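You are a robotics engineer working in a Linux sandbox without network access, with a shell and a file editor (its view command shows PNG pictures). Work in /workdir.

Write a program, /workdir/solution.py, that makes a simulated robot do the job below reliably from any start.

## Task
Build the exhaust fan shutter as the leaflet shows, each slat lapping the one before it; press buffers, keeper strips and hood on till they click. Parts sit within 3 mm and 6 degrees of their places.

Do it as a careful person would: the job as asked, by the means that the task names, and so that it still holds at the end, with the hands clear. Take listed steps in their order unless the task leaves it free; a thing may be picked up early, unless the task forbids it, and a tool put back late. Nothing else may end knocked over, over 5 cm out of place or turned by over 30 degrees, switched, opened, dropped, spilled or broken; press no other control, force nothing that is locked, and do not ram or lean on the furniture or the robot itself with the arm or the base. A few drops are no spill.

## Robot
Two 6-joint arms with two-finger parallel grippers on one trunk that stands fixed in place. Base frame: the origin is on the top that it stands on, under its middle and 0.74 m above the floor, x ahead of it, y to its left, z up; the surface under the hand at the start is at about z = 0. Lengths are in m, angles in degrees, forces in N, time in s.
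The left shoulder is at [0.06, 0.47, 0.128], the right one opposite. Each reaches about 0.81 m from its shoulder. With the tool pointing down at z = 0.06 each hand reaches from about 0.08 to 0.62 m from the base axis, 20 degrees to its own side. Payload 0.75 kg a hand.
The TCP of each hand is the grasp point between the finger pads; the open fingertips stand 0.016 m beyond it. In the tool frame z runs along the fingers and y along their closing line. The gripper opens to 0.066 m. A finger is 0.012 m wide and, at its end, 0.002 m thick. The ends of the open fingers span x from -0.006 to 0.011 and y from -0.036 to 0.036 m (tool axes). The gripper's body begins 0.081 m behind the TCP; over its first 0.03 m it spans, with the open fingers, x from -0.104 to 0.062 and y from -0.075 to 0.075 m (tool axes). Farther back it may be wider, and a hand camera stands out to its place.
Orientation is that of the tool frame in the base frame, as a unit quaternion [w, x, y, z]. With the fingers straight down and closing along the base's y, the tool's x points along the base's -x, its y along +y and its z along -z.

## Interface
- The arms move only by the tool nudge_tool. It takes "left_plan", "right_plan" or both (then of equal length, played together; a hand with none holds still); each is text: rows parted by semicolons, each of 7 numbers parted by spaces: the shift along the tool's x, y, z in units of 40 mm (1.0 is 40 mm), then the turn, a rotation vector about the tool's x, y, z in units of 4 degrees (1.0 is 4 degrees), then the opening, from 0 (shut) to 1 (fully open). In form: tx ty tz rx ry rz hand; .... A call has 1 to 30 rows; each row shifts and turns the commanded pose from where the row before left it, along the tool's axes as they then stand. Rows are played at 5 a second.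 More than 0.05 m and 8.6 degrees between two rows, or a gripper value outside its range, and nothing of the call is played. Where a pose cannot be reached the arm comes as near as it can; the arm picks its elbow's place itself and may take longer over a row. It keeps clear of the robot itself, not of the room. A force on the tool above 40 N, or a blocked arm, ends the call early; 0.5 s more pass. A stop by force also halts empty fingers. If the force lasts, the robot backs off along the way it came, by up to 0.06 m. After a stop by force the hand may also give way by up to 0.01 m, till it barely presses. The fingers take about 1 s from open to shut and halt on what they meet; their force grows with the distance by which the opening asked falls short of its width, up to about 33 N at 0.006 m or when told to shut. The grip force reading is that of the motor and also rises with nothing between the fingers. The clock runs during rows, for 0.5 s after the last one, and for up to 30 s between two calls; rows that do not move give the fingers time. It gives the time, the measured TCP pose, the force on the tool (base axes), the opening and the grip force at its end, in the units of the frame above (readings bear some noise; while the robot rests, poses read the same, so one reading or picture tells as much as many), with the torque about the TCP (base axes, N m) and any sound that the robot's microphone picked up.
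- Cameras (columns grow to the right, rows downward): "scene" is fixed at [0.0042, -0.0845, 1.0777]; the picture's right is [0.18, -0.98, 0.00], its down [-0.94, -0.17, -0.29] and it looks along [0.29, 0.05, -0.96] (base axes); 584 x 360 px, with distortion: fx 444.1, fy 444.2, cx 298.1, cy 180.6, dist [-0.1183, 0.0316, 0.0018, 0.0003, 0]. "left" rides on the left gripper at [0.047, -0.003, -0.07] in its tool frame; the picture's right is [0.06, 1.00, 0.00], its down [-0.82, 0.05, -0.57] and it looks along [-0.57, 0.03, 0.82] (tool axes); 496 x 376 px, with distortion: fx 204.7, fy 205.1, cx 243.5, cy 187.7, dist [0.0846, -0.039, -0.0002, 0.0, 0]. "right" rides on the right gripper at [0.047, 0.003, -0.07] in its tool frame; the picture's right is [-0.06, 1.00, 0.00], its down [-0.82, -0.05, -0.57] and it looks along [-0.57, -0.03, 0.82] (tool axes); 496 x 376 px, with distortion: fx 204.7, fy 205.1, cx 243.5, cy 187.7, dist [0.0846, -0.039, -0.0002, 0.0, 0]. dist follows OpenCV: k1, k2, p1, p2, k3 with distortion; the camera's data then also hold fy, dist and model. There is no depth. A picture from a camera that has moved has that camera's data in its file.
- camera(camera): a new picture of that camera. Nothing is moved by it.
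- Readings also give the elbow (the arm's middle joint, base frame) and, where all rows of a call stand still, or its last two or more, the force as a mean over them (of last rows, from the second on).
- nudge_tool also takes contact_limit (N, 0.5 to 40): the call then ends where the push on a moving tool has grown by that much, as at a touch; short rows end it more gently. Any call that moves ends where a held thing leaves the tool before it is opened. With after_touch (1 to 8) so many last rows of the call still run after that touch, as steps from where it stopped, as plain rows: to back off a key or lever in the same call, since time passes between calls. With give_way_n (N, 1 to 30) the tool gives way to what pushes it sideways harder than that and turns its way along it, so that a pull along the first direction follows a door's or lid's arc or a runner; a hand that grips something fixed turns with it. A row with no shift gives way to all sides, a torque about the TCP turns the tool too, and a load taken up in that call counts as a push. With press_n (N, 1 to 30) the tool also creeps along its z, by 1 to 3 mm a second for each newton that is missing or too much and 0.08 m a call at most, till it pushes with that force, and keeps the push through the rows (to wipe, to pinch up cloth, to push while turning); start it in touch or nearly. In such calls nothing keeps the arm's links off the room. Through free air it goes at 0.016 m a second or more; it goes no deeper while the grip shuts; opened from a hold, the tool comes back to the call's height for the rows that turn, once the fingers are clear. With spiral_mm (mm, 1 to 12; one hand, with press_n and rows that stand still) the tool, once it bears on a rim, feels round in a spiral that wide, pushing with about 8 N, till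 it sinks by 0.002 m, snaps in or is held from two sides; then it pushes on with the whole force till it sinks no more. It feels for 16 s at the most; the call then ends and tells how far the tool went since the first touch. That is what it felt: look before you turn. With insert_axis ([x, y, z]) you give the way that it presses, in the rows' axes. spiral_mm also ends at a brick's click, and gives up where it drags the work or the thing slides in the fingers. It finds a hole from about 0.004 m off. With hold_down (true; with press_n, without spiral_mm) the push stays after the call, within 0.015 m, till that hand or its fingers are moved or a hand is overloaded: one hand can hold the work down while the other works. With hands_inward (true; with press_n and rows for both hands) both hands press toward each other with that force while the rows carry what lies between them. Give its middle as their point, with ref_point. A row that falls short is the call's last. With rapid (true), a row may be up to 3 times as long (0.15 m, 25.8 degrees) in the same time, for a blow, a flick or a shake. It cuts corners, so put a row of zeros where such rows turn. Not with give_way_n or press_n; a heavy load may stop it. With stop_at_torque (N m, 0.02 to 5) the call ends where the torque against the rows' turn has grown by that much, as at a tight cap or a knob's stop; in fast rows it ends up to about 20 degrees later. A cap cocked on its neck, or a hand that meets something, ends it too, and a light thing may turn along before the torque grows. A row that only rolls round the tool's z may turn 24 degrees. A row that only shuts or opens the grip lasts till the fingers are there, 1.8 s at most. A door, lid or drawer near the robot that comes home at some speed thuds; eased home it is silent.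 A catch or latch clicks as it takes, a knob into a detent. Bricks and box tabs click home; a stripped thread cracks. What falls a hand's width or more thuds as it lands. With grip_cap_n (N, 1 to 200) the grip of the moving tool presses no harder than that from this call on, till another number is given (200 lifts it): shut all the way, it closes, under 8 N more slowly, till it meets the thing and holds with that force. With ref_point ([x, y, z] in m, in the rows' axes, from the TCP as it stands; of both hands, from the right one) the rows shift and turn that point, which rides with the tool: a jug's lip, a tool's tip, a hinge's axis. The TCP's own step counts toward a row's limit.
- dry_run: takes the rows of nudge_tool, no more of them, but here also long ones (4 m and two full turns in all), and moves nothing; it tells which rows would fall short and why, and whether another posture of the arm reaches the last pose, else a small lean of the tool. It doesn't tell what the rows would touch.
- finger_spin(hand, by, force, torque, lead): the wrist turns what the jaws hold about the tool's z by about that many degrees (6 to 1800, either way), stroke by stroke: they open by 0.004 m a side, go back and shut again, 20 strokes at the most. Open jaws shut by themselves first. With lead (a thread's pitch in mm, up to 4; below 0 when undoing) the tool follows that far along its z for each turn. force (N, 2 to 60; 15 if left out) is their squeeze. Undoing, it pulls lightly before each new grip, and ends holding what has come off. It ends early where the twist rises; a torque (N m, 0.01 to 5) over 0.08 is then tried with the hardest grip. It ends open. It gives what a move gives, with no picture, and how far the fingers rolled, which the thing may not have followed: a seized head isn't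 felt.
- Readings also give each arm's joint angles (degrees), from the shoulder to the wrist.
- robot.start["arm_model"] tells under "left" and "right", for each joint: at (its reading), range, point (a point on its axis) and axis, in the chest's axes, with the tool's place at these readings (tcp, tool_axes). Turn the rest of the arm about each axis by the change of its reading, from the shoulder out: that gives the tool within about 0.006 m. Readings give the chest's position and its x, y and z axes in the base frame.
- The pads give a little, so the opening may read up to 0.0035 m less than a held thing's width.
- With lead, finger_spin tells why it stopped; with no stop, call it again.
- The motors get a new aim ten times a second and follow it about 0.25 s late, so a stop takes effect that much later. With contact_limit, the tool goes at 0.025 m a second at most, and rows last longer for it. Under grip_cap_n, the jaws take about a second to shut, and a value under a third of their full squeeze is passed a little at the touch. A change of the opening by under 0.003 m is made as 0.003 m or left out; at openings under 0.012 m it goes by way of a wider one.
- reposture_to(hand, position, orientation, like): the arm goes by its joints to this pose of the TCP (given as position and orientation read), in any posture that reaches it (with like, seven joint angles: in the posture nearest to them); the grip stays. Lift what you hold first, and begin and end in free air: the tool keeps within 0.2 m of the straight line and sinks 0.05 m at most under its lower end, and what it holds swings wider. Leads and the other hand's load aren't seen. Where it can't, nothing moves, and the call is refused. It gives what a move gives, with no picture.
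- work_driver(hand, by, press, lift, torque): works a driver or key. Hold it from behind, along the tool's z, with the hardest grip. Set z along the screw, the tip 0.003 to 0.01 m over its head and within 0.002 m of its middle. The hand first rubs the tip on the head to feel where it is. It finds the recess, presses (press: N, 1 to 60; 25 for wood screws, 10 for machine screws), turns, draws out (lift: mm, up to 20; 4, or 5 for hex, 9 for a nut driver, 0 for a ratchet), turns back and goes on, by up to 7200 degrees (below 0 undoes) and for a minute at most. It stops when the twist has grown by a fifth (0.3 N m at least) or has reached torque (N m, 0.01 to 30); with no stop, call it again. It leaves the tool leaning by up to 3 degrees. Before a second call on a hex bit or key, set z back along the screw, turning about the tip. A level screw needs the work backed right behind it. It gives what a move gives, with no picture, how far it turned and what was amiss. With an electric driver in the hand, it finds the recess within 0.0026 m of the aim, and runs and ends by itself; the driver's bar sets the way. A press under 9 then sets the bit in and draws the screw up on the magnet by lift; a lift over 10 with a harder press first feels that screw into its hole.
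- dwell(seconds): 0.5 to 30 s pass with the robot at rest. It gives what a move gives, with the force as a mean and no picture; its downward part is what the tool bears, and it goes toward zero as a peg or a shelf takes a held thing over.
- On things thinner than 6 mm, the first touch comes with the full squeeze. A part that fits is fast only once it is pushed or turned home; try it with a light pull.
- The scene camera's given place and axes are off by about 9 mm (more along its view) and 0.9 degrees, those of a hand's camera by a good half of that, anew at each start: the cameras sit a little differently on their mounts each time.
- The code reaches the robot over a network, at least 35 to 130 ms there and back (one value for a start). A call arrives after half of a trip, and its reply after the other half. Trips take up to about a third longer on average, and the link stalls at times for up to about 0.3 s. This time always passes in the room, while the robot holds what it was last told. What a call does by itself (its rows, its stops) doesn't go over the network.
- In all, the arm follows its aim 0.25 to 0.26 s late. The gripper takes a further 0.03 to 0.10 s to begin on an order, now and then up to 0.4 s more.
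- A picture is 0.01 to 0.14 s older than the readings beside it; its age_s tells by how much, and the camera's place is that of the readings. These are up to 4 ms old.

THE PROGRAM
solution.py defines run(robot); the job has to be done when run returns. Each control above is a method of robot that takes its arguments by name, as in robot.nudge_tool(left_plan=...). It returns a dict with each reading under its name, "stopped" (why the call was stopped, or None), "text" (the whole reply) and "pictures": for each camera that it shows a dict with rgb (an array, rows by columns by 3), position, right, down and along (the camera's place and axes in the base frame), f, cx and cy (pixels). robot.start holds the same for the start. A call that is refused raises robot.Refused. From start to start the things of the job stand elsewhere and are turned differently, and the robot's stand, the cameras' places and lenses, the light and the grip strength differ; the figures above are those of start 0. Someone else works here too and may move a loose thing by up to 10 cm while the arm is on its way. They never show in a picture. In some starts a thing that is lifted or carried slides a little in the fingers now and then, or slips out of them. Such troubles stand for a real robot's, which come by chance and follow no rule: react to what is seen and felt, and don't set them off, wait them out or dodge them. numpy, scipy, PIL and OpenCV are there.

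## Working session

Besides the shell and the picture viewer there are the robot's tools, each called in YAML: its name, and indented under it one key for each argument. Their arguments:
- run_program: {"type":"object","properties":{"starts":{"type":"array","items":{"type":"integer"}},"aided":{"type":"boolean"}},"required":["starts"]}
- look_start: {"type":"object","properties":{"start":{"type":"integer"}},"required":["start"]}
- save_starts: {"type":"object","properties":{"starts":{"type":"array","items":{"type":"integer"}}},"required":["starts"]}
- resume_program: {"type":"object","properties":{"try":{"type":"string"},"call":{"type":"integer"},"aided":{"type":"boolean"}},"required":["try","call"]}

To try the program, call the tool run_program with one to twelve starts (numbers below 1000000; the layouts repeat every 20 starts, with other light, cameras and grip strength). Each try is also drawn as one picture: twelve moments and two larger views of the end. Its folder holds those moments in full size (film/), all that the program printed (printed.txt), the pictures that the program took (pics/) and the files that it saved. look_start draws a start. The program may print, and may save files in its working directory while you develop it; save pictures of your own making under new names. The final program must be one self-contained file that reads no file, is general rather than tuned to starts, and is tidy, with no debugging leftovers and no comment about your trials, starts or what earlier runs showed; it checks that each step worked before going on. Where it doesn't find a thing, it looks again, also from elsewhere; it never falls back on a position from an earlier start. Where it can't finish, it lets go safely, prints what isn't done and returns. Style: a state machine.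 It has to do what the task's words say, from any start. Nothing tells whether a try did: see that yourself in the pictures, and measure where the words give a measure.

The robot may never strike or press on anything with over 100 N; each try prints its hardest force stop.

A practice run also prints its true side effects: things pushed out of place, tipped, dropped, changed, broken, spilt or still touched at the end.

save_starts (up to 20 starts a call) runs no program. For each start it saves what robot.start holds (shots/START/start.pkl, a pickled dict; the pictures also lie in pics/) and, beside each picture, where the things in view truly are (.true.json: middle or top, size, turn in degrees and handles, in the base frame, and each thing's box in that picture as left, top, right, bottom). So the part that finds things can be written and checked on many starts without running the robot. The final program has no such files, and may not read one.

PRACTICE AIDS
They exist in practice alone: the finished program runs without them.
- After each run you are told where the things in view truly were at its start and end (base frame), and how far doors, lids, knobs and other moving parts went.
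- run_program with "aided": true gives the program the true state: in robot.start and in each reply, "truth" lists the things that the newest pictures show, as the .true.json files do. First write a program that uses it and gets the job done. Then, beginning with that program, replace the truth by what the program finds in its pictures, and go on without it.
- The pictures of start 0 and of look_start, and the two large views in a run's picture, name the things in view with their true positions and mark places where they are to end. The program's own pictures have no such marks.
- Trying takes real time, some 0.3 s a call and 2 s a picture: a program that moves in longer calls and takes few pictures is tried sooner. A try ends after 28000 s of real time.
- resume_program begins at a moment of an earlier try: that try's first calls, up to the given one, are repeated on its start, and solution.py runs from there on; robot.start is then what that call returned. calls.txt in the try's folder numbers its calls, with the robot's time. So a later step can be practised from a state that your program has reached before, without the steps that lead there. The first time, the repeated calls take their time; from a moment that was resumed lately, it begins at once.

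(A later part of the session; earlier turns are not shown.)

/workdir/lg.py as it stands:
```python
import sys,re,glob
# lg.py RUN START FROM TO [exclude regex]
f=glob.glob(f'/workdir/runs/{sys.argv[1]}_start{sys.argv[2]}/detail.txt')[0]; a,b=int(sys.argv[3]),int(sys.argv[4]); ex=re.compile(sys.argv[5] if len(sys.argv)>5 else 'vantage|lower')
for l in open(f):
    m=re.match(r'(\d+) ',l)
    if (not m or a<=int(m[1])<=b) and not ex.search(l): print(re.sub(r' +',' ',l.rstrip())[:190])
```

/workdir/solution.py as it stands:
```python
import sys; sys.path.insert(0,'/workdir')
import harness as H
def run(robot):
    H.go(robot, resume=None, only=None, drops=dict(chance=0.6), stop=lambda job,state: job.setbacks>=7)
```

```bash
cd /workdir && python lg.py 030 11 215 345 'lower|sight' | cut -c1-420 | head -70
```

```text
215 ! None heard: snap
215 press 28 [ 0.6 1.4 19.1] [241.82 127.57 46.86]
217 STATE check buffer 1 t=411.0 real=728
217 vantage left 2.71 (0, 0, 18, 0, np.float64(0.19))
219 seated W0.96 m0.97 w0.96 c0.94 s0.3 n35 [-0.1 -0. 0.5 0.1 0.1 -0. ]
219 check [[0.0, 0.0, 0.0]] 0 True
219 STATE next_part buffer 2 t=413.5 real=733
219 vantage left 5.12 (45, 0, 27, 0, np.float64(0.28))
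221 STATE find buffer 2 t=417.9 real=741
221 leads [(0.73, [0.208, -0.404])]
222 vantage right 3.57 (0, 0, 18, 0, np.float64(0.25))
224 examine buffer 0.741 0 0.917 [92, 92, 77, 74, 73, 40] at [210, -405, 4] -3 1 true [203, -406, 6] 83 0
224 vantage right 3.36 (20, -15, 18, 0, np.float64(0.13))
226 examine buffer 0.839 0 0.872 [88, 88, 86, 85, 69, 69] at [196, -442, 8] 17 90 true [189, -444, 6] 131 90
226 vantage right 5.87 (-90, 0, 18, -20, np.float64(0.16))
227 PRINT buffer, find: the right arm was stopped: out of reach
227 STATE recover buffer 2 t=442.4 real=780
229 STATE find buffer 2 t=445.3 real=784
229 leads []
229 PRINT buffer, find: not found
229 STATE recover buffer 2 t=445.3 real=785
231 STATE survey buffer 2 t=449.5 real=790
252 STATE find buffer 2 t=482.6 real=845
254 changes [(0.49, [0.24, 0.13], 0.0)]
254 leads [(0.39, [0.474, 0.472]), (0.32, [0.462, 0.532])]
254 vantage left 2.71 (0, 0, 18, 0, np.float64(0.19))
256 examine buffer 0.486 0 0 [0, 0, 0, 0, 0, 0, 0] at [240, 135, 13] 0 0 true [242, 129, 25] 127 0
256 vantage left 1.86 (0, 0, 18, 0, np.float64(0.13))
258 vantage left 1.86 (0, 0, 18, 0, np.float64(0.13))
260 PRINT buffer, find: not found
260 STATE recover buffer 2 t=501.9 real=941
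262 STATE survey buffer 2 t=505.0 real=1035
283 STATE find buffer 2 t=537.5 real=1118
286 changes [(0.62, [0.24, 0.13], 0.0)]
286 leads [(0.81, [0.198, -0.436])]
286 vantage left 2.71 (0, 0, 18, 0, np.float64(0.19))
288 examine buffer 0.619 0 0 [0, 0, 0, 0, 0, 0, 0] at [240, 135, 13] 0 0 true [242, 129, 25] 127 0
289 vantage right 4.57 (0, 15, 18, 0, np.float64(0.25))
291 examine buffer 0.842 0 0.894 [89, 89, 86, 77, 74, 35] at [195, -447, -1] -139 92 true [188, -443, 6] 128 88
291 vantage right 5.48 (0, -15, 18, -20, np.float64(0.22))
293 examine buffer 0.812 0 0.896 [89, 89, 89, 89, 88, 76, 43] at [196, -445, 0] -143 92 true [188, -443, 6] 128 88
293 vantage right 3.95 (20, 0, 18, 0, np.float64(0.19))
295 vantage right 6.75 (-90, 0, 18, -20, np.float64(0.22))
297 hollow {1: np.float32(0.026510129), -1: np.float32(-0.029196786)}
297 check [[99.4, 570.7, -14.9]] 87.5 False
297 STATE pick buffer 2 t=581.3 real=1172
297 pick right 20.7 -1 0 35 0 0.013
298 PRINT buffer, pick: the right arm was stopped: out of reach
298 STATE recover buffer 2 t=587.6 real=1179
300 STATE find buffer 2 t=590.5 real=1182
300 leads []
300 vantage right 5.33 (0, 0, 18, -20, np.float64(0.28))
302 examine buffer 0.795 0 0.838 [83, 83, 77, 76, 70, 66] at [195, -441, 6] -135 90 true [188, -443, 6] 128 88
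302 vantage right 6.33 (0, -15, 18, -20, np.float64(0.28))
304 examine buffer 0.729 0 0.846 [85, 85, 84, 84, 82, 81, 70] at [196, -443, 3] 45 89 true [188, -443, 6] 128 88
304 vantage right 8.33 (180, 0, 18, 0, np.float64(0.22))
307 examine buffer 0.829 0 0.849 [85, 85, 85, 84, 84, 83, 64] at [195, -444, 2] -118 90 true [188, -443, 6] 128 88
307 vantage right 3.71 (0, 0, 18, 20, np.float64(0.16))
310 examine buffer 0.844 0 0.85 [84, 84, 84, 84, 84, 78, 58] at [195, -443, 4] -141 91 true [188, -443, 6] 128 88
310 vantage right 3.92 (20, 0, 18, 0, np.float64(0.19))
313 vantage right 6.91 (-90, 0, 18, -20, np.float64(0.22))
315 hollow {1: np.float32(-0.0056948387), -1: np.float32(-0.038987316)}
315 check [[99.8, 569.9, -14.3]] 88.5 False
315 STATE pick buffer 2 t=646.6 real=1269
315 pick right 23.4 -1 0 35 0 0.013
316 PRINT buffer, pick: the right arm was stopped: out of reach
316 STATE recover buffer 2 t=653.2 real=1279
318 STATE find buffer 2 t=656.2 real=1282
318 leads [(0.27, [0.56, 0.482])]
318 vantage right 5.33 (0, 0, 18, -20, np.float64(0.28))
```

```bash
cd /workdir && ls && wc -l src/*.py && cat rs.py && cat lg.py && cat ed.py
```

```text
__pycache__
build.py
cal_frame.py
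dev.py
e1.py
e2.py
ed.py
exp1.py
exp2.py
exp3.py
fits.pkl
gather.py
grab.py
harness.py
lg.py
lib0.py
models.py
off.py
old
p1.py
p2.py
p3.py
p4.py
pics
plot.py
rs.py
runs
sh.py
shots
slips.py
solution.py
src
start0
store
t1.py
t10.py
t11.py
t12.py
t13.py
t14.py
t15.py
t16.py
t17.py
t18.py
t19.py
t2.py
t20.py
t21.py
t22.py
t23.py
t24.py
t25.py
t26.py
t3.py
t4.py
t5.py
t6.py
t7.py
t8.py
t9.py
v
vis0.py
    99 src/body.py
    80 src/geom.py
   238 src/hand.py
   517 src/job.py
    53 src/kin.py
   116 src/parts.py
   263 src/plan.py
   216 src/scene.py
   120 src/seek.py
   101 src/shape.py
   223 src/view.py
    82 src/world.py
  2108 total
import sys,glob
import os; ONLY=os.environ.get('ONLY'); stop=sys.argv[1]; L=[]
for a in sys.argv[2:]:
    run,n=a.split(':'); f=sorted(glob.glob(f'/workdir/runs/{run}/ck/{n}*.pkl'))[0]; L.append(f.split('runs/')[1])
open('/workdir/solution.py','w').write(f'''import sys; sys.path.insert(0,'/workdir')
import harness as H
def run(robot):
    H.go(robot, resume={L or None!r}, only={ONLY}, drops={os.environ.get("DROPS")}, stop=lambda job,state: {stop})
'''); print(L)
import sys,re,glob
# lg.py RUN START FROM TO [exclude regex]
f=glob.glob(f'/workdir/runs/{sys.argv[1]}_start{sys.argv[2]}/detail.txt')[0]; a,b=int(sys.argv[3]),int(sys.argv[4]); ex=re.compile(sys.argv[5] if len(sys.argv)>5 else 'vantage|lower')
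for l in open(f):
    m=re.match(r'(\d+) ',l)
    if (not m or a<=int(m[1])<=b) and not ex.search(l): print(re.sub(r' +',' ',l.rstrip())[:190])
def sub(f,a,b,n=1):
    f='/workdir/src/'+f+'.py' if '.' not in f else f
    s=open(f).read(); assert s.count(a)>=1,(f,a); assert n==0 or s.count(a)==n,(f,a,s.count(a)); open(f,'w').write(s.replace(a,b))
def span(f,a,b,new):
    f='/workdir/src/'+f+'.py'; s=open(f).read(); i=s.index(a); j=s.index(b,i+1); open(f,'w').write(s[:i]+new+s[j:])
```

```bash
cd /workdir && cat src/head.txt src/geom.py src/kin.py src/shape.py
```

```text
"""Builds the exhaust fan shutter: screen, two buffers, five slats, two keeper strips and the hood, in the leaflet's order.

The hand cameras find the parts by fitting their shapes to the pictures; the same fits tell how far each arm is off its
readings. The frame is first brought to where both hands reach it. The class Job is the state machine.
"""
import itertools
from types import SimpleNamespace

import cv2
import numpy as np
from scipy.linalg import block_diag, eigh
from scipy.ndimage import distance_transform_edt, minimum_filter1d
from scipy.spatial.transform import Rotation

MM = 0.001
X, Y, Z = np.eye(3)


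def unit(v):
    return v / np.linalg.norm(v, axis=-1, keepdims=True)


def rot(vector):
    return Rotation.from_rotvec(vector).as_matrix()


def turn(axis, degrees):
    return rot(np.radians(degrees) * np.asarray(axis, float))


def rotvec(R):
    return Rotation.from_matrix(R).as_rotvec()


def pose(R=None, p=(0, 0, 0)):
    T = np.eye(4)
    if R is not None:
        T[:3, :3] = R
    T[:3, 3] = p
    return T


def inv(T):
    return pose(T[:3, :3].T, -T[:3, :3].T @ T[:3, 3])


def apply(T, points):
    return np.asarray(points) @ T[:3, :3].T + T[:3, 3]


def nudged(T, d):
    """T shifted by d[:3] and turned by d[3:] about its own origin, both in the outer axes."""
    return pose(rot(d[3:]) @ T[:3, :3], T[:3, 3] + d[:3])


def gap(A, B):
    """The six numbers d for which nudged(B, d) is A."""
    return np.r_[A[:3, 3] - B[:3, 3], rotvec(A[:3, :3] @ B[:3, :3].T)]


def skew(v):
    return np.array([[0, -v[2], v[1]], [v[2], 0, -v[0]], [-v[1], v[0], 0]])


def raised(T, height):
    return pose(p=(0, 0, height)) @ T


def angle(a, b):
    """The angle between two directions, in degrees."""
    return np.degrees(np.arccos(np.clip(unit(a) @ unit(b), -1, 1)))


def heading(T):
    """The direction of a pose's x axis seen from above, in degrees."""
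    return np.degrees(np.arctan2(T[1, 0], T[0, 0]))


def wrap(degrees):
    return (degrees + 180) % 360 - 180


def note(*words):  #DEV
    note.out(*words)  #DEV
note.out = lambda *words: None  #DEV
from src.geom import *

JOINTS = [0, 1, 3, 4, 5, 6]
DOWN = np.diag([-1.0, 1.0, -1.0])


class Chain:
    """An arm's joints as the robot describes them. Angles are in radians."""

    def __init__(self, model, chest):
        self.zero = np.radians(model["at"])[JOINTS]
        self.range = np.radians(model["range"])[JOINTS]
        self.points = np.array(model["point"])[JOINTS] + chest
        self.axes = unit(np.array(model["axis"])[JOINTS])
        self.cross = np.array([skew(a) for a in self.axes])
        self.tool = pose(Rotation.from_matrix(np.array(model["tool_axes"]).T).as_matrix(), np.array(model["tcp"]) + chest)

    def links(self, q):
        """The tool's pose, and a point and the direction of each joint's axis."""
        R, p, points, axes = np.eye(3), np.zeros(3), [], []
        for turned, point, axis, K in zip(q - self.zero, self.points, self.axes, self.cross):
            points.append(R @ point + p)
            axes.append(R @ axis)
            R = R @ (np.eye(3) + np.sin(turned) * K + (1 - np.cos(turned)) * K @ K)
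            p = points[-1] - R @ point
        return pose(R, p) @ self.tool, np.array(points), np.array(axes)

    def forward(self, q):
        return self.links(q)[0]

    def jacobian(self, q):
        T, points, axes = self.links(q)
        return np.c_[np.cross(axes, T[:3, 3] - points), axes].T

    def inverse(self, T, q):
        """The joint angles near q that bring the tool to T, or None."""
        weight = np.array([1, 1, 1, 0.2, 0.2, 0.2])
        for _ in range(25):
            now, points, axes = self.links(q)
            miss = gap(T, now) * weight
            if np.abs(miss).max() < 1e-6:
                return q
            J = np.c_[np.cross(axes, now[:3, 3] - points), axes].T * weight[:, None]
            step = np.linalg.solve(J.T @ J + 1e-6 * np.eye(6), J.T @ miss)
            q = q + step * min(1, 0.5 / np.abs(step).max())
        return None

    def weight_torque(self, q):
        """The torque of the arm's own weight about each joint."""
        T, p, axes = self.links(q)
        masses = [(1, (p[1] + p[2]) / 2, 0.8), (2, (p[2] + p[3]) / 2, 0.35), (3, (p[3] + p[4]) / 2, 0.35),
                  (5, T[:3, 3] - 0.11 * T[:3, 2], 0.7)]
        return sum((np.arange(6) <= link) * (axes * np.cross(at - p, -9.81 * kg * Z)).sum(1) for link, at, kg in masses)
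from src.geom import *


def prism(axis, low, high, profile, tint):
    """A convex profile, given in the two axes that follow `axis`, drawn out along it. Lengths are in mm."""
    profile = np.array(profile, float)
    n = len(profile)
    corners = np.zeros((2 * n, 3))
    corners[:, [(axis + 1) % 3, (axis + 2) % 3]] = np.tile(profile, (2, 1))
    corners[:, axis] = np.repeat(sorted((low, high)), n)
    corners *= MM
    along, i = np.eye(3)[axis], np.arange(n)
    normals = unit(np.cross(corners[(i + 1) % n] - corners[i], along))
    normals *= np.sign(((corners[i] - corners.mean(0)) * normals).sum(1))[:, None]
    normals = np.vstack([normals, -along, along])
    edges = np.vstack([np.c_[i, (i + 1) % n, i, [n] * n], np.c_[n + i, n + (i + 1) % n, i, [n + 1] * n],
                       np.c_[i, n + i, i, (i - 1) % n]])
    return SimpleNamespace(corners=corners, normals=normals, levels=(corners @ normals.T).max(0), edges=edges, tint=tint)


def box(x0, x1, y0, y1, z0, z1, tint):
    return prism(2, z0, z1, [(x0, y0), (x1, y0), (x1, y1), (x0, y1)], tint)


def rod(axis, low, high, a, b, radius, tint, sides=12):
    around = np.arange(sides) * 2 * np.pi / sides
    radius *= (1 + 1 / np.cos(np.pi / sides)) / 2
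    return prism(axis, low, high, np.c_[a + radius * np.cos(around), b + radius * np.sin(around)], tint)


def moved(solid, T):
    corners, normals = apply(T, solid.corners), solid.normals @ T[:3, :3].T
    return SimpleNamespace(corners=corners, normals=normals, levels=(corners @ normals.T).max(0), edges=solid.edges, tint=solid.tint)


class Shape:
    """A thing's form as a union of convex solids, with what is needed to foretell its edges in a picture."""

    def __init__(self, solids, spacing=4.0):
        self.spacing = spacing
        faces = max(len(s.levels) for s in solids)
        self.tint = solids[0].tint
        self.tints = np.array([s.tint for s in solids] + [""])
        self.normals = np.array([np.resize(s.normals, (faces, 3)) for s in solids])
        self.levels = np.array([np.resize(s.levels, faces) for s in solids])
        self.corners = np.vstack([s.corners for s in solids])
        self.low = np.array([s.corners.min(0) for s in solids])
        self.high = np.array([s.corners.max(0) for s in solids])
        self.heads, self.tails = (np.vstack([s.corners[s.edges[:, k]] for s in solids]) for k in (0, 1))
        self.faces = [np.vstack([s.normals[s.edges[:, k]] for s in solids]) for k in (2, 3)]
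        self.owner = np.concatenate([[i] * len(s.edges) for i, s in enumerate(solids)])

    def clearance(self, points):
        """Roughly how far outside the shape each point lies; below zero inside it."""
        near = np.all((self.low < points.max(0) + 0.01) & (self.high > points.min(0) - 0.01), 1)
        if not near.any():
            return np.full(len(points), 0.01)
        return (self.normals[near] @ points.T - self.levels[near, :, None]).max(1).min(0)

    def cast(self, eye, rays, shrink=0.0):
        """For each ray: how far along it the shape is met, which solid is met, and the normal there."""
        with np.errstate(all="ignore"):
            a, b = (self.low + min(shrink, 0) - eye) / rays[:, None], (self.high - min(shrink, 0) - eye) / rays[:, None]
            ray, solid = np.nonzero(np.minimum(a, b).max(2) <= np.maximum(a, b).min(2))
            slope = np.einsum("nkj,nj->nk", self.normals[solid], rays[ray])
            reach = (self.levels - shrink - self.normals @ eye)[solid] / slope
        enter = np.where(slope < 0, reach, -np.inf)
        face, enter, leave = enter.argmax(1), enter.max(1), np.where(slope >= 0, reach, np.inf).min(1)
        hits = np.nonzero((enter < leave) & (enter > 0))[0]
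        hits = hits[np.argsort(-enter[hits])]
        depth, met, normal = np.full(len(rays), 9.0), np.full(len(rays), -1), np.zeros((len(rays), 3))
        depth[ray[hits]], met[ray[hits]] = enter[hits], solid[hits]
        normal[ray[hits]] = self.normals[solid[hits], face[hits]]
        return depth, met, normal

    def edges(self, eye, spacing):
        """Points on the edges that show from `eye`, about `spacing` radians apart.

        Returns the points, the way across each edge (one radian long, outward at a rim), and whether it is a rim:
        a place where the shape's own tint ends."""
        front = [((eye - self.heads) * n).sum(1) > 0 for n in self.faces]
        sharp = (self.faces[0] * self.faces[1]).sum(1) < 0.8
        edge = np.nonzero((front[0] != front[1]) | (front[0] & front[1] & sharp))[0]
        span, sight = self.tails - self.heads, (self.tails + self.heads) / 2 - eye
        length = (np.linalg.norm(np.cross(span, sight), axis=1) / (sight * sight).sum(1))[edge]
        count = np.floor(length / spacing + edge * 0.618 % 1).astype(int)
        edge = np.repeat(edge, count)
        share = (np.arange(len(edge)) - np.repeat(np.cumsum(count) - count, count) + 0.5) / np.repeat(count, count)
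        points = self.heads[edge] + span[edge] * share[:, None]
        rays = points - eye
        across = unit(np.cross(rays, span[edge])) * np.linalg.norm(rays, axis=1)[:, None]
        sides = [rays - 0.003 * across, rays + 0.003 * across]
        (depth0, met0, normal0), (depth1, met1, normal1) = (self.cast(eye, s) for s in sides)
        step = np.abs(((sides[0] * depth0[:, None] - sides[1] * depth1[:, None]) * normal0).sum(1)) > 1.2 * MM
        tint0, tint1 = self.tints[met0], self.tints[met1]
        shows = (self.cast(eye, rays, 0.05 * MM)[0] > 0.998) & ((met0 == self.owner[edge]) | (met1 == self.owner[edge]))
        shows &= ((normal0 * normal1).sum(1) < 0.8) | step | (tint0 != tint1)
        rim = (tint0 == self.tint) != (tint1 == self.tint)
        across[tint0 != self.tint] *= -1
        self.last = (edge[shows], share[shows])  #DEV
        return points[shows], across[shows], rim[shows]
```

```bash
cd /workdir && cat src/view.py src/body.py src/world.py
```

```text
from src.shape import *

MAT_COLOUR = np.array([105.0, 120.0, 98.0])


def ramp(x, zero, one):
    return np.clip((x - zero) / (one - zero), 0, 1)


def colour_gain(rgb):
    """The factors that bring a camera's colours to those in which the tints below are given."""
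    pixels = cv2.blur(rgb, (3, 3))[::3, ::3].reshape(-1, 3) + 1.0
    red, blue = np.log(pixels[:, 0] / pixels[:, 1]), np.log(pixels[:, 2] / pixels[:, 1])
    mat = (red < -0.05) & (red > -0.28) & (blue < -0.05) & (blue > -0.35) & (pixels[:, 1] > 60)
    return MAT_COLOUR / np.median(pixels[mat], 0) if mat.sum() > 300 else np.ones(3)


def leverage(jac):
    """Weights, 1 on average, that let a few short edges count as much as many long ones."""
    weight = np.ones(len(jac))
    for _ in range(2):
        share = ((jac @ np.linalg.inv((jac.T * weight) @ jac / len(jac) + 0.5 * np.eye(6))) * jac).sum(1) + 1e-6
        weight = np.clip(weight * share / (weight * share).mean(), 0.2, 8)
    return weight / weight.mean()


def worth(fit):
    """How well a fit explains its picture: about 0.9 where it is the right one."""
    return 0 if fit is None else (2 * fit.match + fit.weakest + fit.colour - 0.01 * fit.strain ** 2) / 4


class View:
    """One picture of a hand's camera. Points and poses here are in the camera's own axes."""

    def __init__(self, picture, gain):
        self.rgb = picture["rgb"]
        self.focal = np.array([picture["f"], picture["fy"]])
        self.centre = np.array([picture["cx"], picture["cy"]]) - 0.5
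        self.dist = np.array(picture["dist"], float)
        self.image = cv2.GaussianBlur((self.rgb * gain).astype(np.float32), (0, 0), 0.6)
        self.free = np.zeros(self.rgb.shape[:2], np.uint8)
        self.free[3:-3, 3:-3] = 1
        self.maps, self.stance, self.changes = {}, None, None

    @property
    def camera(self):
        """The camera's pose in the base frame, as well as it is known by now."""
        return self.stance.body.camera(self.stance.q)

    def project(self, points):
        x, y = (points[..., k] / np.maximum(points[..., 2], 1e-4) for k in (0, 1))
        r2 = np.minimum(x * x + y * y, 2.8)
        k1, k2, p1, p2, k3 = self.dist
        gain = 1 + r2 * (k1 + r2 * (k2 + r2 * k3)) + 2 * p1 * np.clip(y, -2, 2) + 2 * p2 * np.clip(x, -2, 2)
        pixels = np.stack([x * gain + p2 * r2, y * gain + p1 * r2], -1) * self.focal + self.centre
        return np.where(points[..., 2:] > 0.005, np.clip(pixels, -5000, 5000), -5000)

    def rays(self, pixels):
        K = np.array([[self.focal[0], 0, self.centre[0]], [0, self.focal[1], self.centre[1]], [0, 0, 1]])
        flat = cv2.undistortPointsIter(np.array(pixels, float).reshape(-1, 1, 2), K, self.dist, None, None, (3, 30, 1e-9))
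        return np.c_[flat[:, 0], np.ones(len(flat))]

    def hide(self, outline):
        points = np.linspace(outline, np.roll(outline, -1, 0), 4, endpoint=False, axis=1).reshape(-1, 3)
        cv2.fillPoly(self.free, [np.round(self.project(points)).astype(np.int32)], 0)

    def hide_round(self, points):
        if points[:, 2].min() > 0.01:
            cv2.fillConvexPoly(self.free, cv2.convexHull(np.round(self.project(points)).astype(np.int32)), 0)

    @staticmethod
    def read(image, pixels, method=cv2.INTER_LINEAR):
        if pixels.size == 0:
            return np.zeros(pixels.shape[:-1] + image.shape[2:])
        grid = pixels.astype(np.float32).reshape(len(pixels), -1, 2)
        return cv2.remap(image, grid, None, method).reshape(pixels.shape[:-1] + image.shape[2:])

    def shows(self, pixels):
        return self.read(self.free, pixels, cv2.INTER_NEAREST) > 0

    def tint(self, name, blur=0.0):
        """How well each pixel fits a tint, from 0 to 1."""
        if (name, blur) not in self.maps:
            r, g, b = np.moveaxis(self.image, 2, 0)
            red, blue = np.log((r + 8) / (g + 8)), np.log((b + 8) / (g + 8))
            if blur:
                found = cv2.GaussianBlur(self.tint(name), (0, 0), blur)
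            elif name == "pale":
                found = ramp(red, -0.07, -0.02) * ramp(red, 0.19, 0.13) * ramp(g, 50, 75) * ramp(blue, -0.42, -0.32)
            elif name == "dark":
                found = ramp(red, 0.2, 0.13) * ramp(g, 170, 130) * ramp(blue, -0.22, -0.15)
                found = ramp(red, -0.10, -0.05) * np.maximum(found, ramp(g, 45, 32) * ramp(red, 0.7, 0.55))
            elif name == "black":
                found = ramp(g, 75, 50)
            elif name == "green":
                found = ramp(red, -0.24, -0.36)
            elif name == "mat":
                found = ramp(red, -0.03, -0.07) * ramp(red, -0.32, -0.26) * ramp(g, 30, 45)
            elif name == "red":
                found = ramp(red, 0.5, 0.8) * ramp(red + blue, 0.1, 0.35)
            else:
                found = ramp(red, 0.12, 0.18) * ramp(red, 0.62, 0.52) * ramp(blue, -0.25, -0.33)
            if self.changes is not None and not blur and name != "black":
                found = found * self.changes
            self.maps[name, blur] = found.astype(np.float32)
        return self.maps[name, blur]

    def keep_changes(self, earlier, motion, level):
        """Blanks the tints wherever an earlier view from about the same place shows the same.

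        `motion` takes what lies at the height `level` back to where it lay then."""
        height, width = self.free.shape
        camera = self.camera
        rays = self.rays(np.stack(np.meshgrid(np.arange(width), np.arange(height)), -1)) @ camera[:3, :3].T
        points = camera[:3, 3] + rays * (level - camera[2, 3]) / np.minimum(rays[:, 2:], -1e-3)
        pixels = earlier.project(apply(inv(earlier.camera) @ motion, points)).reshape(height, width, 2)
        steps = [np.abs(np.log((self.image + 20) / (self.read(earlier.image, pixels + shift) + 20))).max(2)
                 for shift in itertools.product((-0.8, 0, 0.8), repeat=2)]
        changes = np.where(earlier.shows(pixels), ramp(np.min(steps, 0), 0.03, 0.09), 1).astype(np.float32)
        self.changes, self.maps = cv2.medianBlur(changes, 3), {}

    def edges(self, shape, T, blockers, spacing):
        """The edge points of a shape at T that no blocker hides, in its own axes. A blocker with no place rides on the shape."""
        points, across, rim = shape.edges(inv(T)[:3, 3], spacing / self.focal[0])
        seen = self.shows(self.project(apply(T, points)))
        for other, place in blockers:
            place = T if place is None else place
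            eye = inv(place)[:3, 3]
            seen &= other.cast(eye, apply(inv(place) @ T, points) - eye, -0.7 * MM)[0] > 1
        return points[seen], across[seen] / self.focal[0], rim[seen]

    def search(self, shape, T, spread, blockers, rng):
        """A few shifts of T, drawn within the covariance `spread`, at which the rims part the tint from the rest."""
        points, across, rim = self.edges(shape, T, blockers, shape.spacing)
        if rim.sum() < 8:
            return []
        root = np.linalg.cholesky(spread + 1e-12 * np.eye(6))
        jac = self.jacobian(T, points[rim], across[rim])[0] @ root
        picks = np.searchsorted(np.cumsum(leverage(jac)), (np.arange(90) + 0.5) / 90 * len(jac))
        points, across, jac = points[rim][picks] @ T[:3, :3].T, across[rim][picks] @ T[:3, :3].T, jac[picks]
        draws = rng.normal(size=(1500, 6)) * rng.uniform(0.3, 1.5, (1500, 1))
        for blur in (4.0, 3.0, 2.0, 1.2, 1.2):
            shifts = draws @ root.T
            turned = Rotation.from_rotvec(shifts[:, 3:]).as_matrix().transpose(0, 2, 1)
            inner, outer = (self.project((points + s * (blur + 0.5) * across) @ turned + (T[:3, 3] + shifts[:, None, :3]))
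                            for s in (-1, 1))
            image = self.tint(shape.tint, blur * 0.7)
            contrast = (self.read(image, inner) - self.read(image, outer)) * (self.shows(inner) & self.shows(outer))
            best = np.argsort(0.006 * (draws ** 2).sum(1) - contrast.mean(1))
            kept = []
            for draw in draws[best[:150]]:
                if all(np.abs(jac @ (draw - other)).mean() > 0.7 * blur for other in kept) and len(kept) < 10:
                    kept.append(draw)
            local = np.linalg.cholesky(np.linalg.inv(jac.T @ jac / len(jac) / (0.6 * blur) ** 2 + 6 * np.eye(6)))
            draws = np.vstack([kept] + [k + rng.normal(size=(n, 6)) @ local.T * rng.uniform(0.3, 1, (n, 1))
                                        for k, n in zip(kept, (200, 120, 80) + (40,) * 7)])
        return [root @ draw for draw in kept[:3]]

    def jacobian(self, T, points, across):
        """How each edge moves across itself (px) as T is nudged; also its pixels and its normals there."""
        at = apply(T, points)
        pixels = self.project(at)
        along = unit(self.project(at + 1e-4 * unit(np.cross(at, across @ T[:3, :3].T))) - pixels)
        normals = along[:, ::-1] * (1, -1)
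        normals *= np.sign(((self.project(at + across @ T[:3, :3].T) - pixels) * normals).sum(1))[:, None]
        slope = np.stack([((self.project(at + 1e-5 * axis) - pixels) * normals).sum(1) / 1e-5 for axis in (X, Y, Z)], 1)
        return np.c_[slope, np.cross(at - T[:3, 3], slope)], pixels, normals

    def steps(self, pixels, normals, rim, tint, reach):
        """Where along each normal the colour makes a step, and how likely each step is the edge sought."""
        offsets = np.arange(-reach - 1, reach + 1.01, 0.5)
        line = pixels[:, None] + normals[:, None] * offsets[:, None]
        colours = sum(self.read(self.image, line + k * normals[:, None, ::-1] * (1, -1), cv2.INTER_CUBIC) for k in (-1, 0, 1)) / 3
        slope = np.linalg.norm(colours[:, 2:] - colours[:, :-2], axis=2)
        before, here, after = slope[:, :-2], slope[:, 1:-1], slope[:, 2:]
        peak = (here > before) & (here >= after) & self.shows(line[:, 2:-2])
        where = offsets[2:-2] + peak * 0.25 * (before - after) / np.minimum(before - 2 * here + after, -1e-6)
        weight = peak * ramp(here / (colours[:, 2:-2].mean(2) + 40), 0.025, 0.11)
        inside = self.read(self.tint(tint), line[:, 2:-2] - 1.8 * normals[:, None])
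        return where, weight * np.where(rim[:, None], 0.15 + 0.85 * inside, 1)

    def refine(self, shape, T0, spread, blockers, shift):
        """Pulls the shape's edges, from T0 nudged by `shift`, onto the picture's."""
        T, prior = nudged(T0, shift), np.linalg.inv(spread + 1e-12 * np.eye(6))
        scale = np.repeat([3 * MM, np.radians(3)], 3)
        for widths in ((2.5, 2.0, 1.5, 1.2), (1.2, 1.0, 0.8, 0.8)):
            points, across, rim = self.edges(shape, T, blockers, shape.spacing)
            if len(points) < 8:
                return None
            jac, pixels, normals = self.jacobian(T, points, across)
            where, weight = self.steps(pixels, normals, rim, shape.tint, 2 * widths[0] + 1)
            worth = leverage(jac * scale) * np.where(rim, 1, 0.6)
            step, pull = np.zeros(6), prior @ gap(T0, T)
            for width in widths:
                like = weight * np.exp(-0.5 * ((where - (jac @ step)[:, None]) / width) ** 2)
                total = like.sum(1)
                found, trust = (like * where).sum(1) / (total + 1e-9), total / (total + 0.15)
                weighted = jac.T * trust * worth / max(1, len(jac) / 50) / (0.6 * width) ** 2
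                step = np.linalg.solve(weighted @ jac + prior, weighted @ found + pull)
            alone = step + np.linalg.solve(weighted @ jac + 0.02 * prior, weighted @ (found - jac @ step))
            T, measured = nudged(T, step), nudged(T, alone)
        miss, worth = gap(T, T0), worth / worth.sum()
        close = np.minimum(1.15 * trust, 1) * np.exp(-0.5 * ((found - jac @ step) / 1.2) ** 2)
        inside = self.read(self.tint(shape.tint), pixels + normals * (jac @ step - 1.5)[:, None])
        slack = 0.3 * np.diag(scale ** -2)
        weakest = eigh((jac.T * worth * close) @ jac + slack, (jac.T * worth) @ jac + slack, eigvals_only=True)[0]
        return SimpleNamespace(T=T, measured=measured, information=weighted @ jac, count=len(jac), match=worth @ close,
                               weakest=weakest, colour=(worth * rim) @ inside / (worth @ rim + 1e-9),
                               strain=np.sqrt(miss @ prior @ miss))

    def fit(self, shape, T, spread, blockers=(), enough=0.0):
        """The pose near T, within the covariance `spread`, at which the shape best explains the picture; or None.

        While the best fit is not worth `enough`, it starts again from a little way to each side."""
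        shifts = [np.zeros(6)]
        if np.sqrt(np.trace(spread[:3, :3]) + 0.08 ** 2 * np.trace(spread[3:, 3:])) / T[2, 3] * self.focal[0] > 2:
            shifts += self.search(shape, T, spread, blockers, np.random.default_rng(0))
        best = max((self.refine(shape, T, spread, blockers, shift) for shift in shifts), key=worth)
        for reach in (2 * MM, 4 * MM):
            if best and worth(best) < enough:
                shifts = [gap(best.T, T) + side * reach * spread[k] / spread[k, k] for k in (0, 1) for side in (-1, 1)]
                best = max([best] + [self.refine(shape, T, spread, blockers, shift) for shift in shifts], key=worth)
        return best
from src.kin import *
from src.view import *

FULL_OPENING = 0.066
TIP = 0.016
USUAL_LOAD = np.array([0, 4.5, 3, 0, 0, 0])
# Spread of an arm's unknown errors: joint offsets, give under its weight, place of its base, place of its camera.
ERROR_SPREAD = np.r_[np.radians([1.0, 1.5, 1.5, 3.0, 3.0, 3.0]), np.radians([0.3, 0.3, 1.0, 1.0]),
                     [3 * MM] * 3, np.radians([0.3] * 2), [1.2 * MM] * 3, np.radians([0.5] * 3)]


class Fingers:
    """The outline of the two open fingers in the tool's axes, in the manner of a Shape."""

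    tint, spacing = "black", 4.0
    OUTLINE = np.array([(15.1, 14.4, -14), (8.8, 2.3, 16), (-0.95, 0, 16), (-17.65, 4.6, -30)]) * MM

    @classmethod
    def edges(cls, eye, spacing):
        share = np.linspace(0.07, 0.95, 16)[:, None]
        points, across = [], []
        for side in (-1, 1):
            outline = (cls.OUTLINE + Y * FULL_OPENING / 2) * (1, side, 1)
            for head, tail in (outline[:2], outline[2:]):
                points.append(head + (tail - head) * share)
                rays = points[-1] - eye
                across.append(side * unit(np.cross(rays, tail - head)) * np.linalg.norm(rays, axis=1)[:, None])
        return np.vstack(points), np.vstack(across), np.ones(4 * len(share), bool)

    @classmethod
    def covers(cls, opening):
        """Closed outlines round all that the fingers and their knuckles hide from the camera."""
        finger = [(11, 2, 17.5), (9, -1, 17.5), (-2, -1, 17.5), (-10.3, 1, -6), (-18.7, 3, -30), (-27, 3, -54), (0, 0.5, -82),
                  (22, 27, -44), (16.4, 14.6, -14)]
        knuckle = [(32, 8, -51), (32.3, 19.5, -52), (30.5, 24.5, -54), (26, 27, -57), (22, 27.5, -60), (19, 29, -70),
                   (10, 34, -79), (10, 2, -79)]
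        return [(np.array(outline) * MM + Y * opening / 2) * (1, side, 1) for outline in (finger, knuckle) for side in (-1, 1)]


class Body:
    """Where an arm's fingers and camera truly are, given its readings."""

    def __init__(self, start, side):
        self.side = side
        self.chain = Chain(start["arm_model"][side], start["chest position"])
        self.gain = colour_gain(start["pictures"][side]["rgb"])
        self.told_mount = inv(self.read_pose(start)) @ self.told_camera(start["pictures"][side])
        self.mount = self.told_mount
        self.errors = np.zeros(len(ERROR_SPREAD))

    def read_pose(self, reply):
        w, x, y, z = reply[self.side + "_orientation"]
        return pose(Rotation.from_quat([x, y, z, w]).as_matrix(), reply[self.side + "_position"])

    @staticmethod
    def told_camera(picture):
        axes = np.c_[picture["right"], picture["down"], picture["along"]]
        return pose(Rotation.from_matrix(axes).as_matrix(), picture["position"])

    def joints(self, reply):
        """The joint angles of a reply, refined by the finer reading of the tool's pose."""
        q = np.radians(reply[self.side + "_joint angles"])[JOINTS]
        weight = np.repeat([1 / (0.1 * MM), 1 / np.radians(0.04)], 3)
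        J, miss = self.chain.jacobian(q) * weight[:, None], gap(self.read_pose(reply), self.chain.forward(q)) * weight
        return q + np.linalg.solve(J.T @ J + np.eye(6) / np.radians(0.1) ** 2, J.T @ miss)

    def find_fingers(self, picture):
        """Learns from the open fingers in a picture how the camera sits on the hand."""
        view = View(picture, self.gain)
        found = view.fit(Fingers, inv(self.told_mount), np.diag(np.repeat([6 * MM, np.radians(0.3)], 3) ** 2))
        if found:
            self.mount = inv(found.T)
        return found

    def offsets(self, q, errors):
        return errors[:6] + np.r_[0, errors[6:10], 0] * (self.chain.weight_torque(q) - USUAL_LOAD)

    def ends(self, errors):
        base = nudged(pose(p=self.chain.points[1]), np.r_[errors[10:15], 0]) @ pose(p=-self.chain.points[1])
        return base, nudged(np.eye(4), errors[15:])

    def tool(self, q, errors=None):
        errors = self.errors if errors is None else errors
        base, hand = self.ends(errors)
        return base @ self.chain.forward(q + self.offsets(q, errors)) @ hand

    def camera(self, q, errors=None):
        return self.tool(q, errors) @ self.mount

    def view(self, picture, reply):
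        """A picture as a View, with the stance of the arm that took it."""
        view = View(picture, self.gain)
        for outline in Fingers.covers(reply[self.side + "_gripper_width"]):
            view.hide(apply(inv(self.mount), outline))
        q = self.joints(reply)
        camera = self.camera(q)
        slopes = np.array([gap(self.camera(q, self.errors + d), camera) for d in 1e-5 * np.eye(len(self.errors))]).T / 1e-5
        view.stance = SimpleNamespace(body=self, q=q, slopes=slopes)
        return view
from src.body import *

# What one picture's reckoned camera pose may be off by, however well the arm's errors are known.
VIEW_NOISE = np.diag(np.repeat([0.4 * MM, np.radians(0.12)], 3) ** 2)
SHAPE_NOISE = np.diag(np.repeat([0.3 * MM, np.radians(0.2)], 3) ** 2)


def spread(shift, height, tilt, yaw):
    """The covariance of a pose, from its uncertainties in mm and degrees."""
    return np.diag(np.r_[np.array([shift, shift, height]) * MM, np.radians([tilt, tilt, yaw])] ** 2)


def both(R):
    return np.kron(np.eye(2), R)


class Place:
    """Where a thing stands for as long as nothing moves it."""

    def __init__(self, T, doubt):
        self.T, self.guess, self.doubt, self.cov, self.slot = T, T, doubt, doubt, None


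class World:
    """Estimates the arms' errors and the places of things together, from all that the cameras have seen."""

    def __init__(self, bodies):
        self.bodies, self.places, self.sightings = bodies, [], []
        self.cov = np.diag(np.tile(ERROR_SPREAD, len(bodies)) ** 2)

    def columns(self, stance):
        return len(ERROR_SPREAD) * self.bodies.index(stance.body) + np.arange(len(ERROR_SPREAD))

    def model(self, stance, place):
        """A place's pose in the camera's axes, its slopes by the arm's errors and by the place, and its noise."""
        camera = stance.body.camera(stance.q)
        into = both(camera[:3, :3].T)
        lever = np.eye(6)
        lever[:3, 3:] = -skew(place.T[:3, 3] - camera[:3, 3])
        return inv(camera) @ place.T, np.c_[-into @ lever @ stance.slopes, into], into @ lever @ VIEW_NOISE @ lever.T @ into.T

    def expect(self, view, place):
        """A place's pose in the camera's axes, and the covariance of that."""
        T, slopes, noise = self.model(view.stance, place)
        columns = self.columns(view.stance)
        if place.slot is None:
            cov = block_diag(self.cov[np.ix_(columns, columns)], place.doubt)
        else:
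            columns = np.r_[columns, place.slot]
            cov = self.cov[np.ix_(columns, columns)]
        return T, slopes @ cov @ slopes.T + noise

    def add(self, view, place, fit):
        if place.slot is None:
            place.slot = len(self.bodies) * len(ERROR_SPREAD) + 6 * len(self.places) + np.arange(6)
            self.places.append(place)
        self.sightings.append((view.stance, place, fit))
        self.solve()

    def solve(self):
        count = len(self.bodies) * len(ERROR_SPREAD)
        for turn_number in range(5):
            normal = block_diag(np.diag(np.tile(ERROR_SPREAD, len(self.bodies)) ** -2), *(np.linalg.inv(p.doubt) for p in self.places))
            pull = normal @ np.concatenate([-b.errors for b in self.bodies] + [gap(p.guess, p.T) for p in self.places])
            for stance, place, fit in self.sightings:
                T, slopes, noise = self.model(stance, place)
                miss = gap(fit.measured, T)
                weight = np.linalg.solve(fit.information @ (noise + SHAPE_NOISE) + np.eye(6), fit.information)
                fit.chi = miss @ weight @ miss  #DEV
                if turn_number or fit is not self.sightings[-1][2]:
                    weight = weight / (1 + miss @ weight @ miss / 25)
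                columns = np.r_[self.columns(stance), place.slot]
                normal[np.ix_(columns, columns)] += slopes.T @ weight @ slopes
                pull[columns] += slopes.T @ weight @ miss
            self.cov = np.linalg.inv(normal)
            step = self.cov @ pull
            for body, part in zip(self.bodies, np.split(step[:count], len(self.bodies))):
                body.errors = body.errors + part
            for place in self.places:
                place.T, place.cov = nudged(place.T, step[place.slot]), self.cov[np.ix_(place.slot, place.slot)]
            if turn_number and np.abs(step).max() < 1e-3:
                break
```

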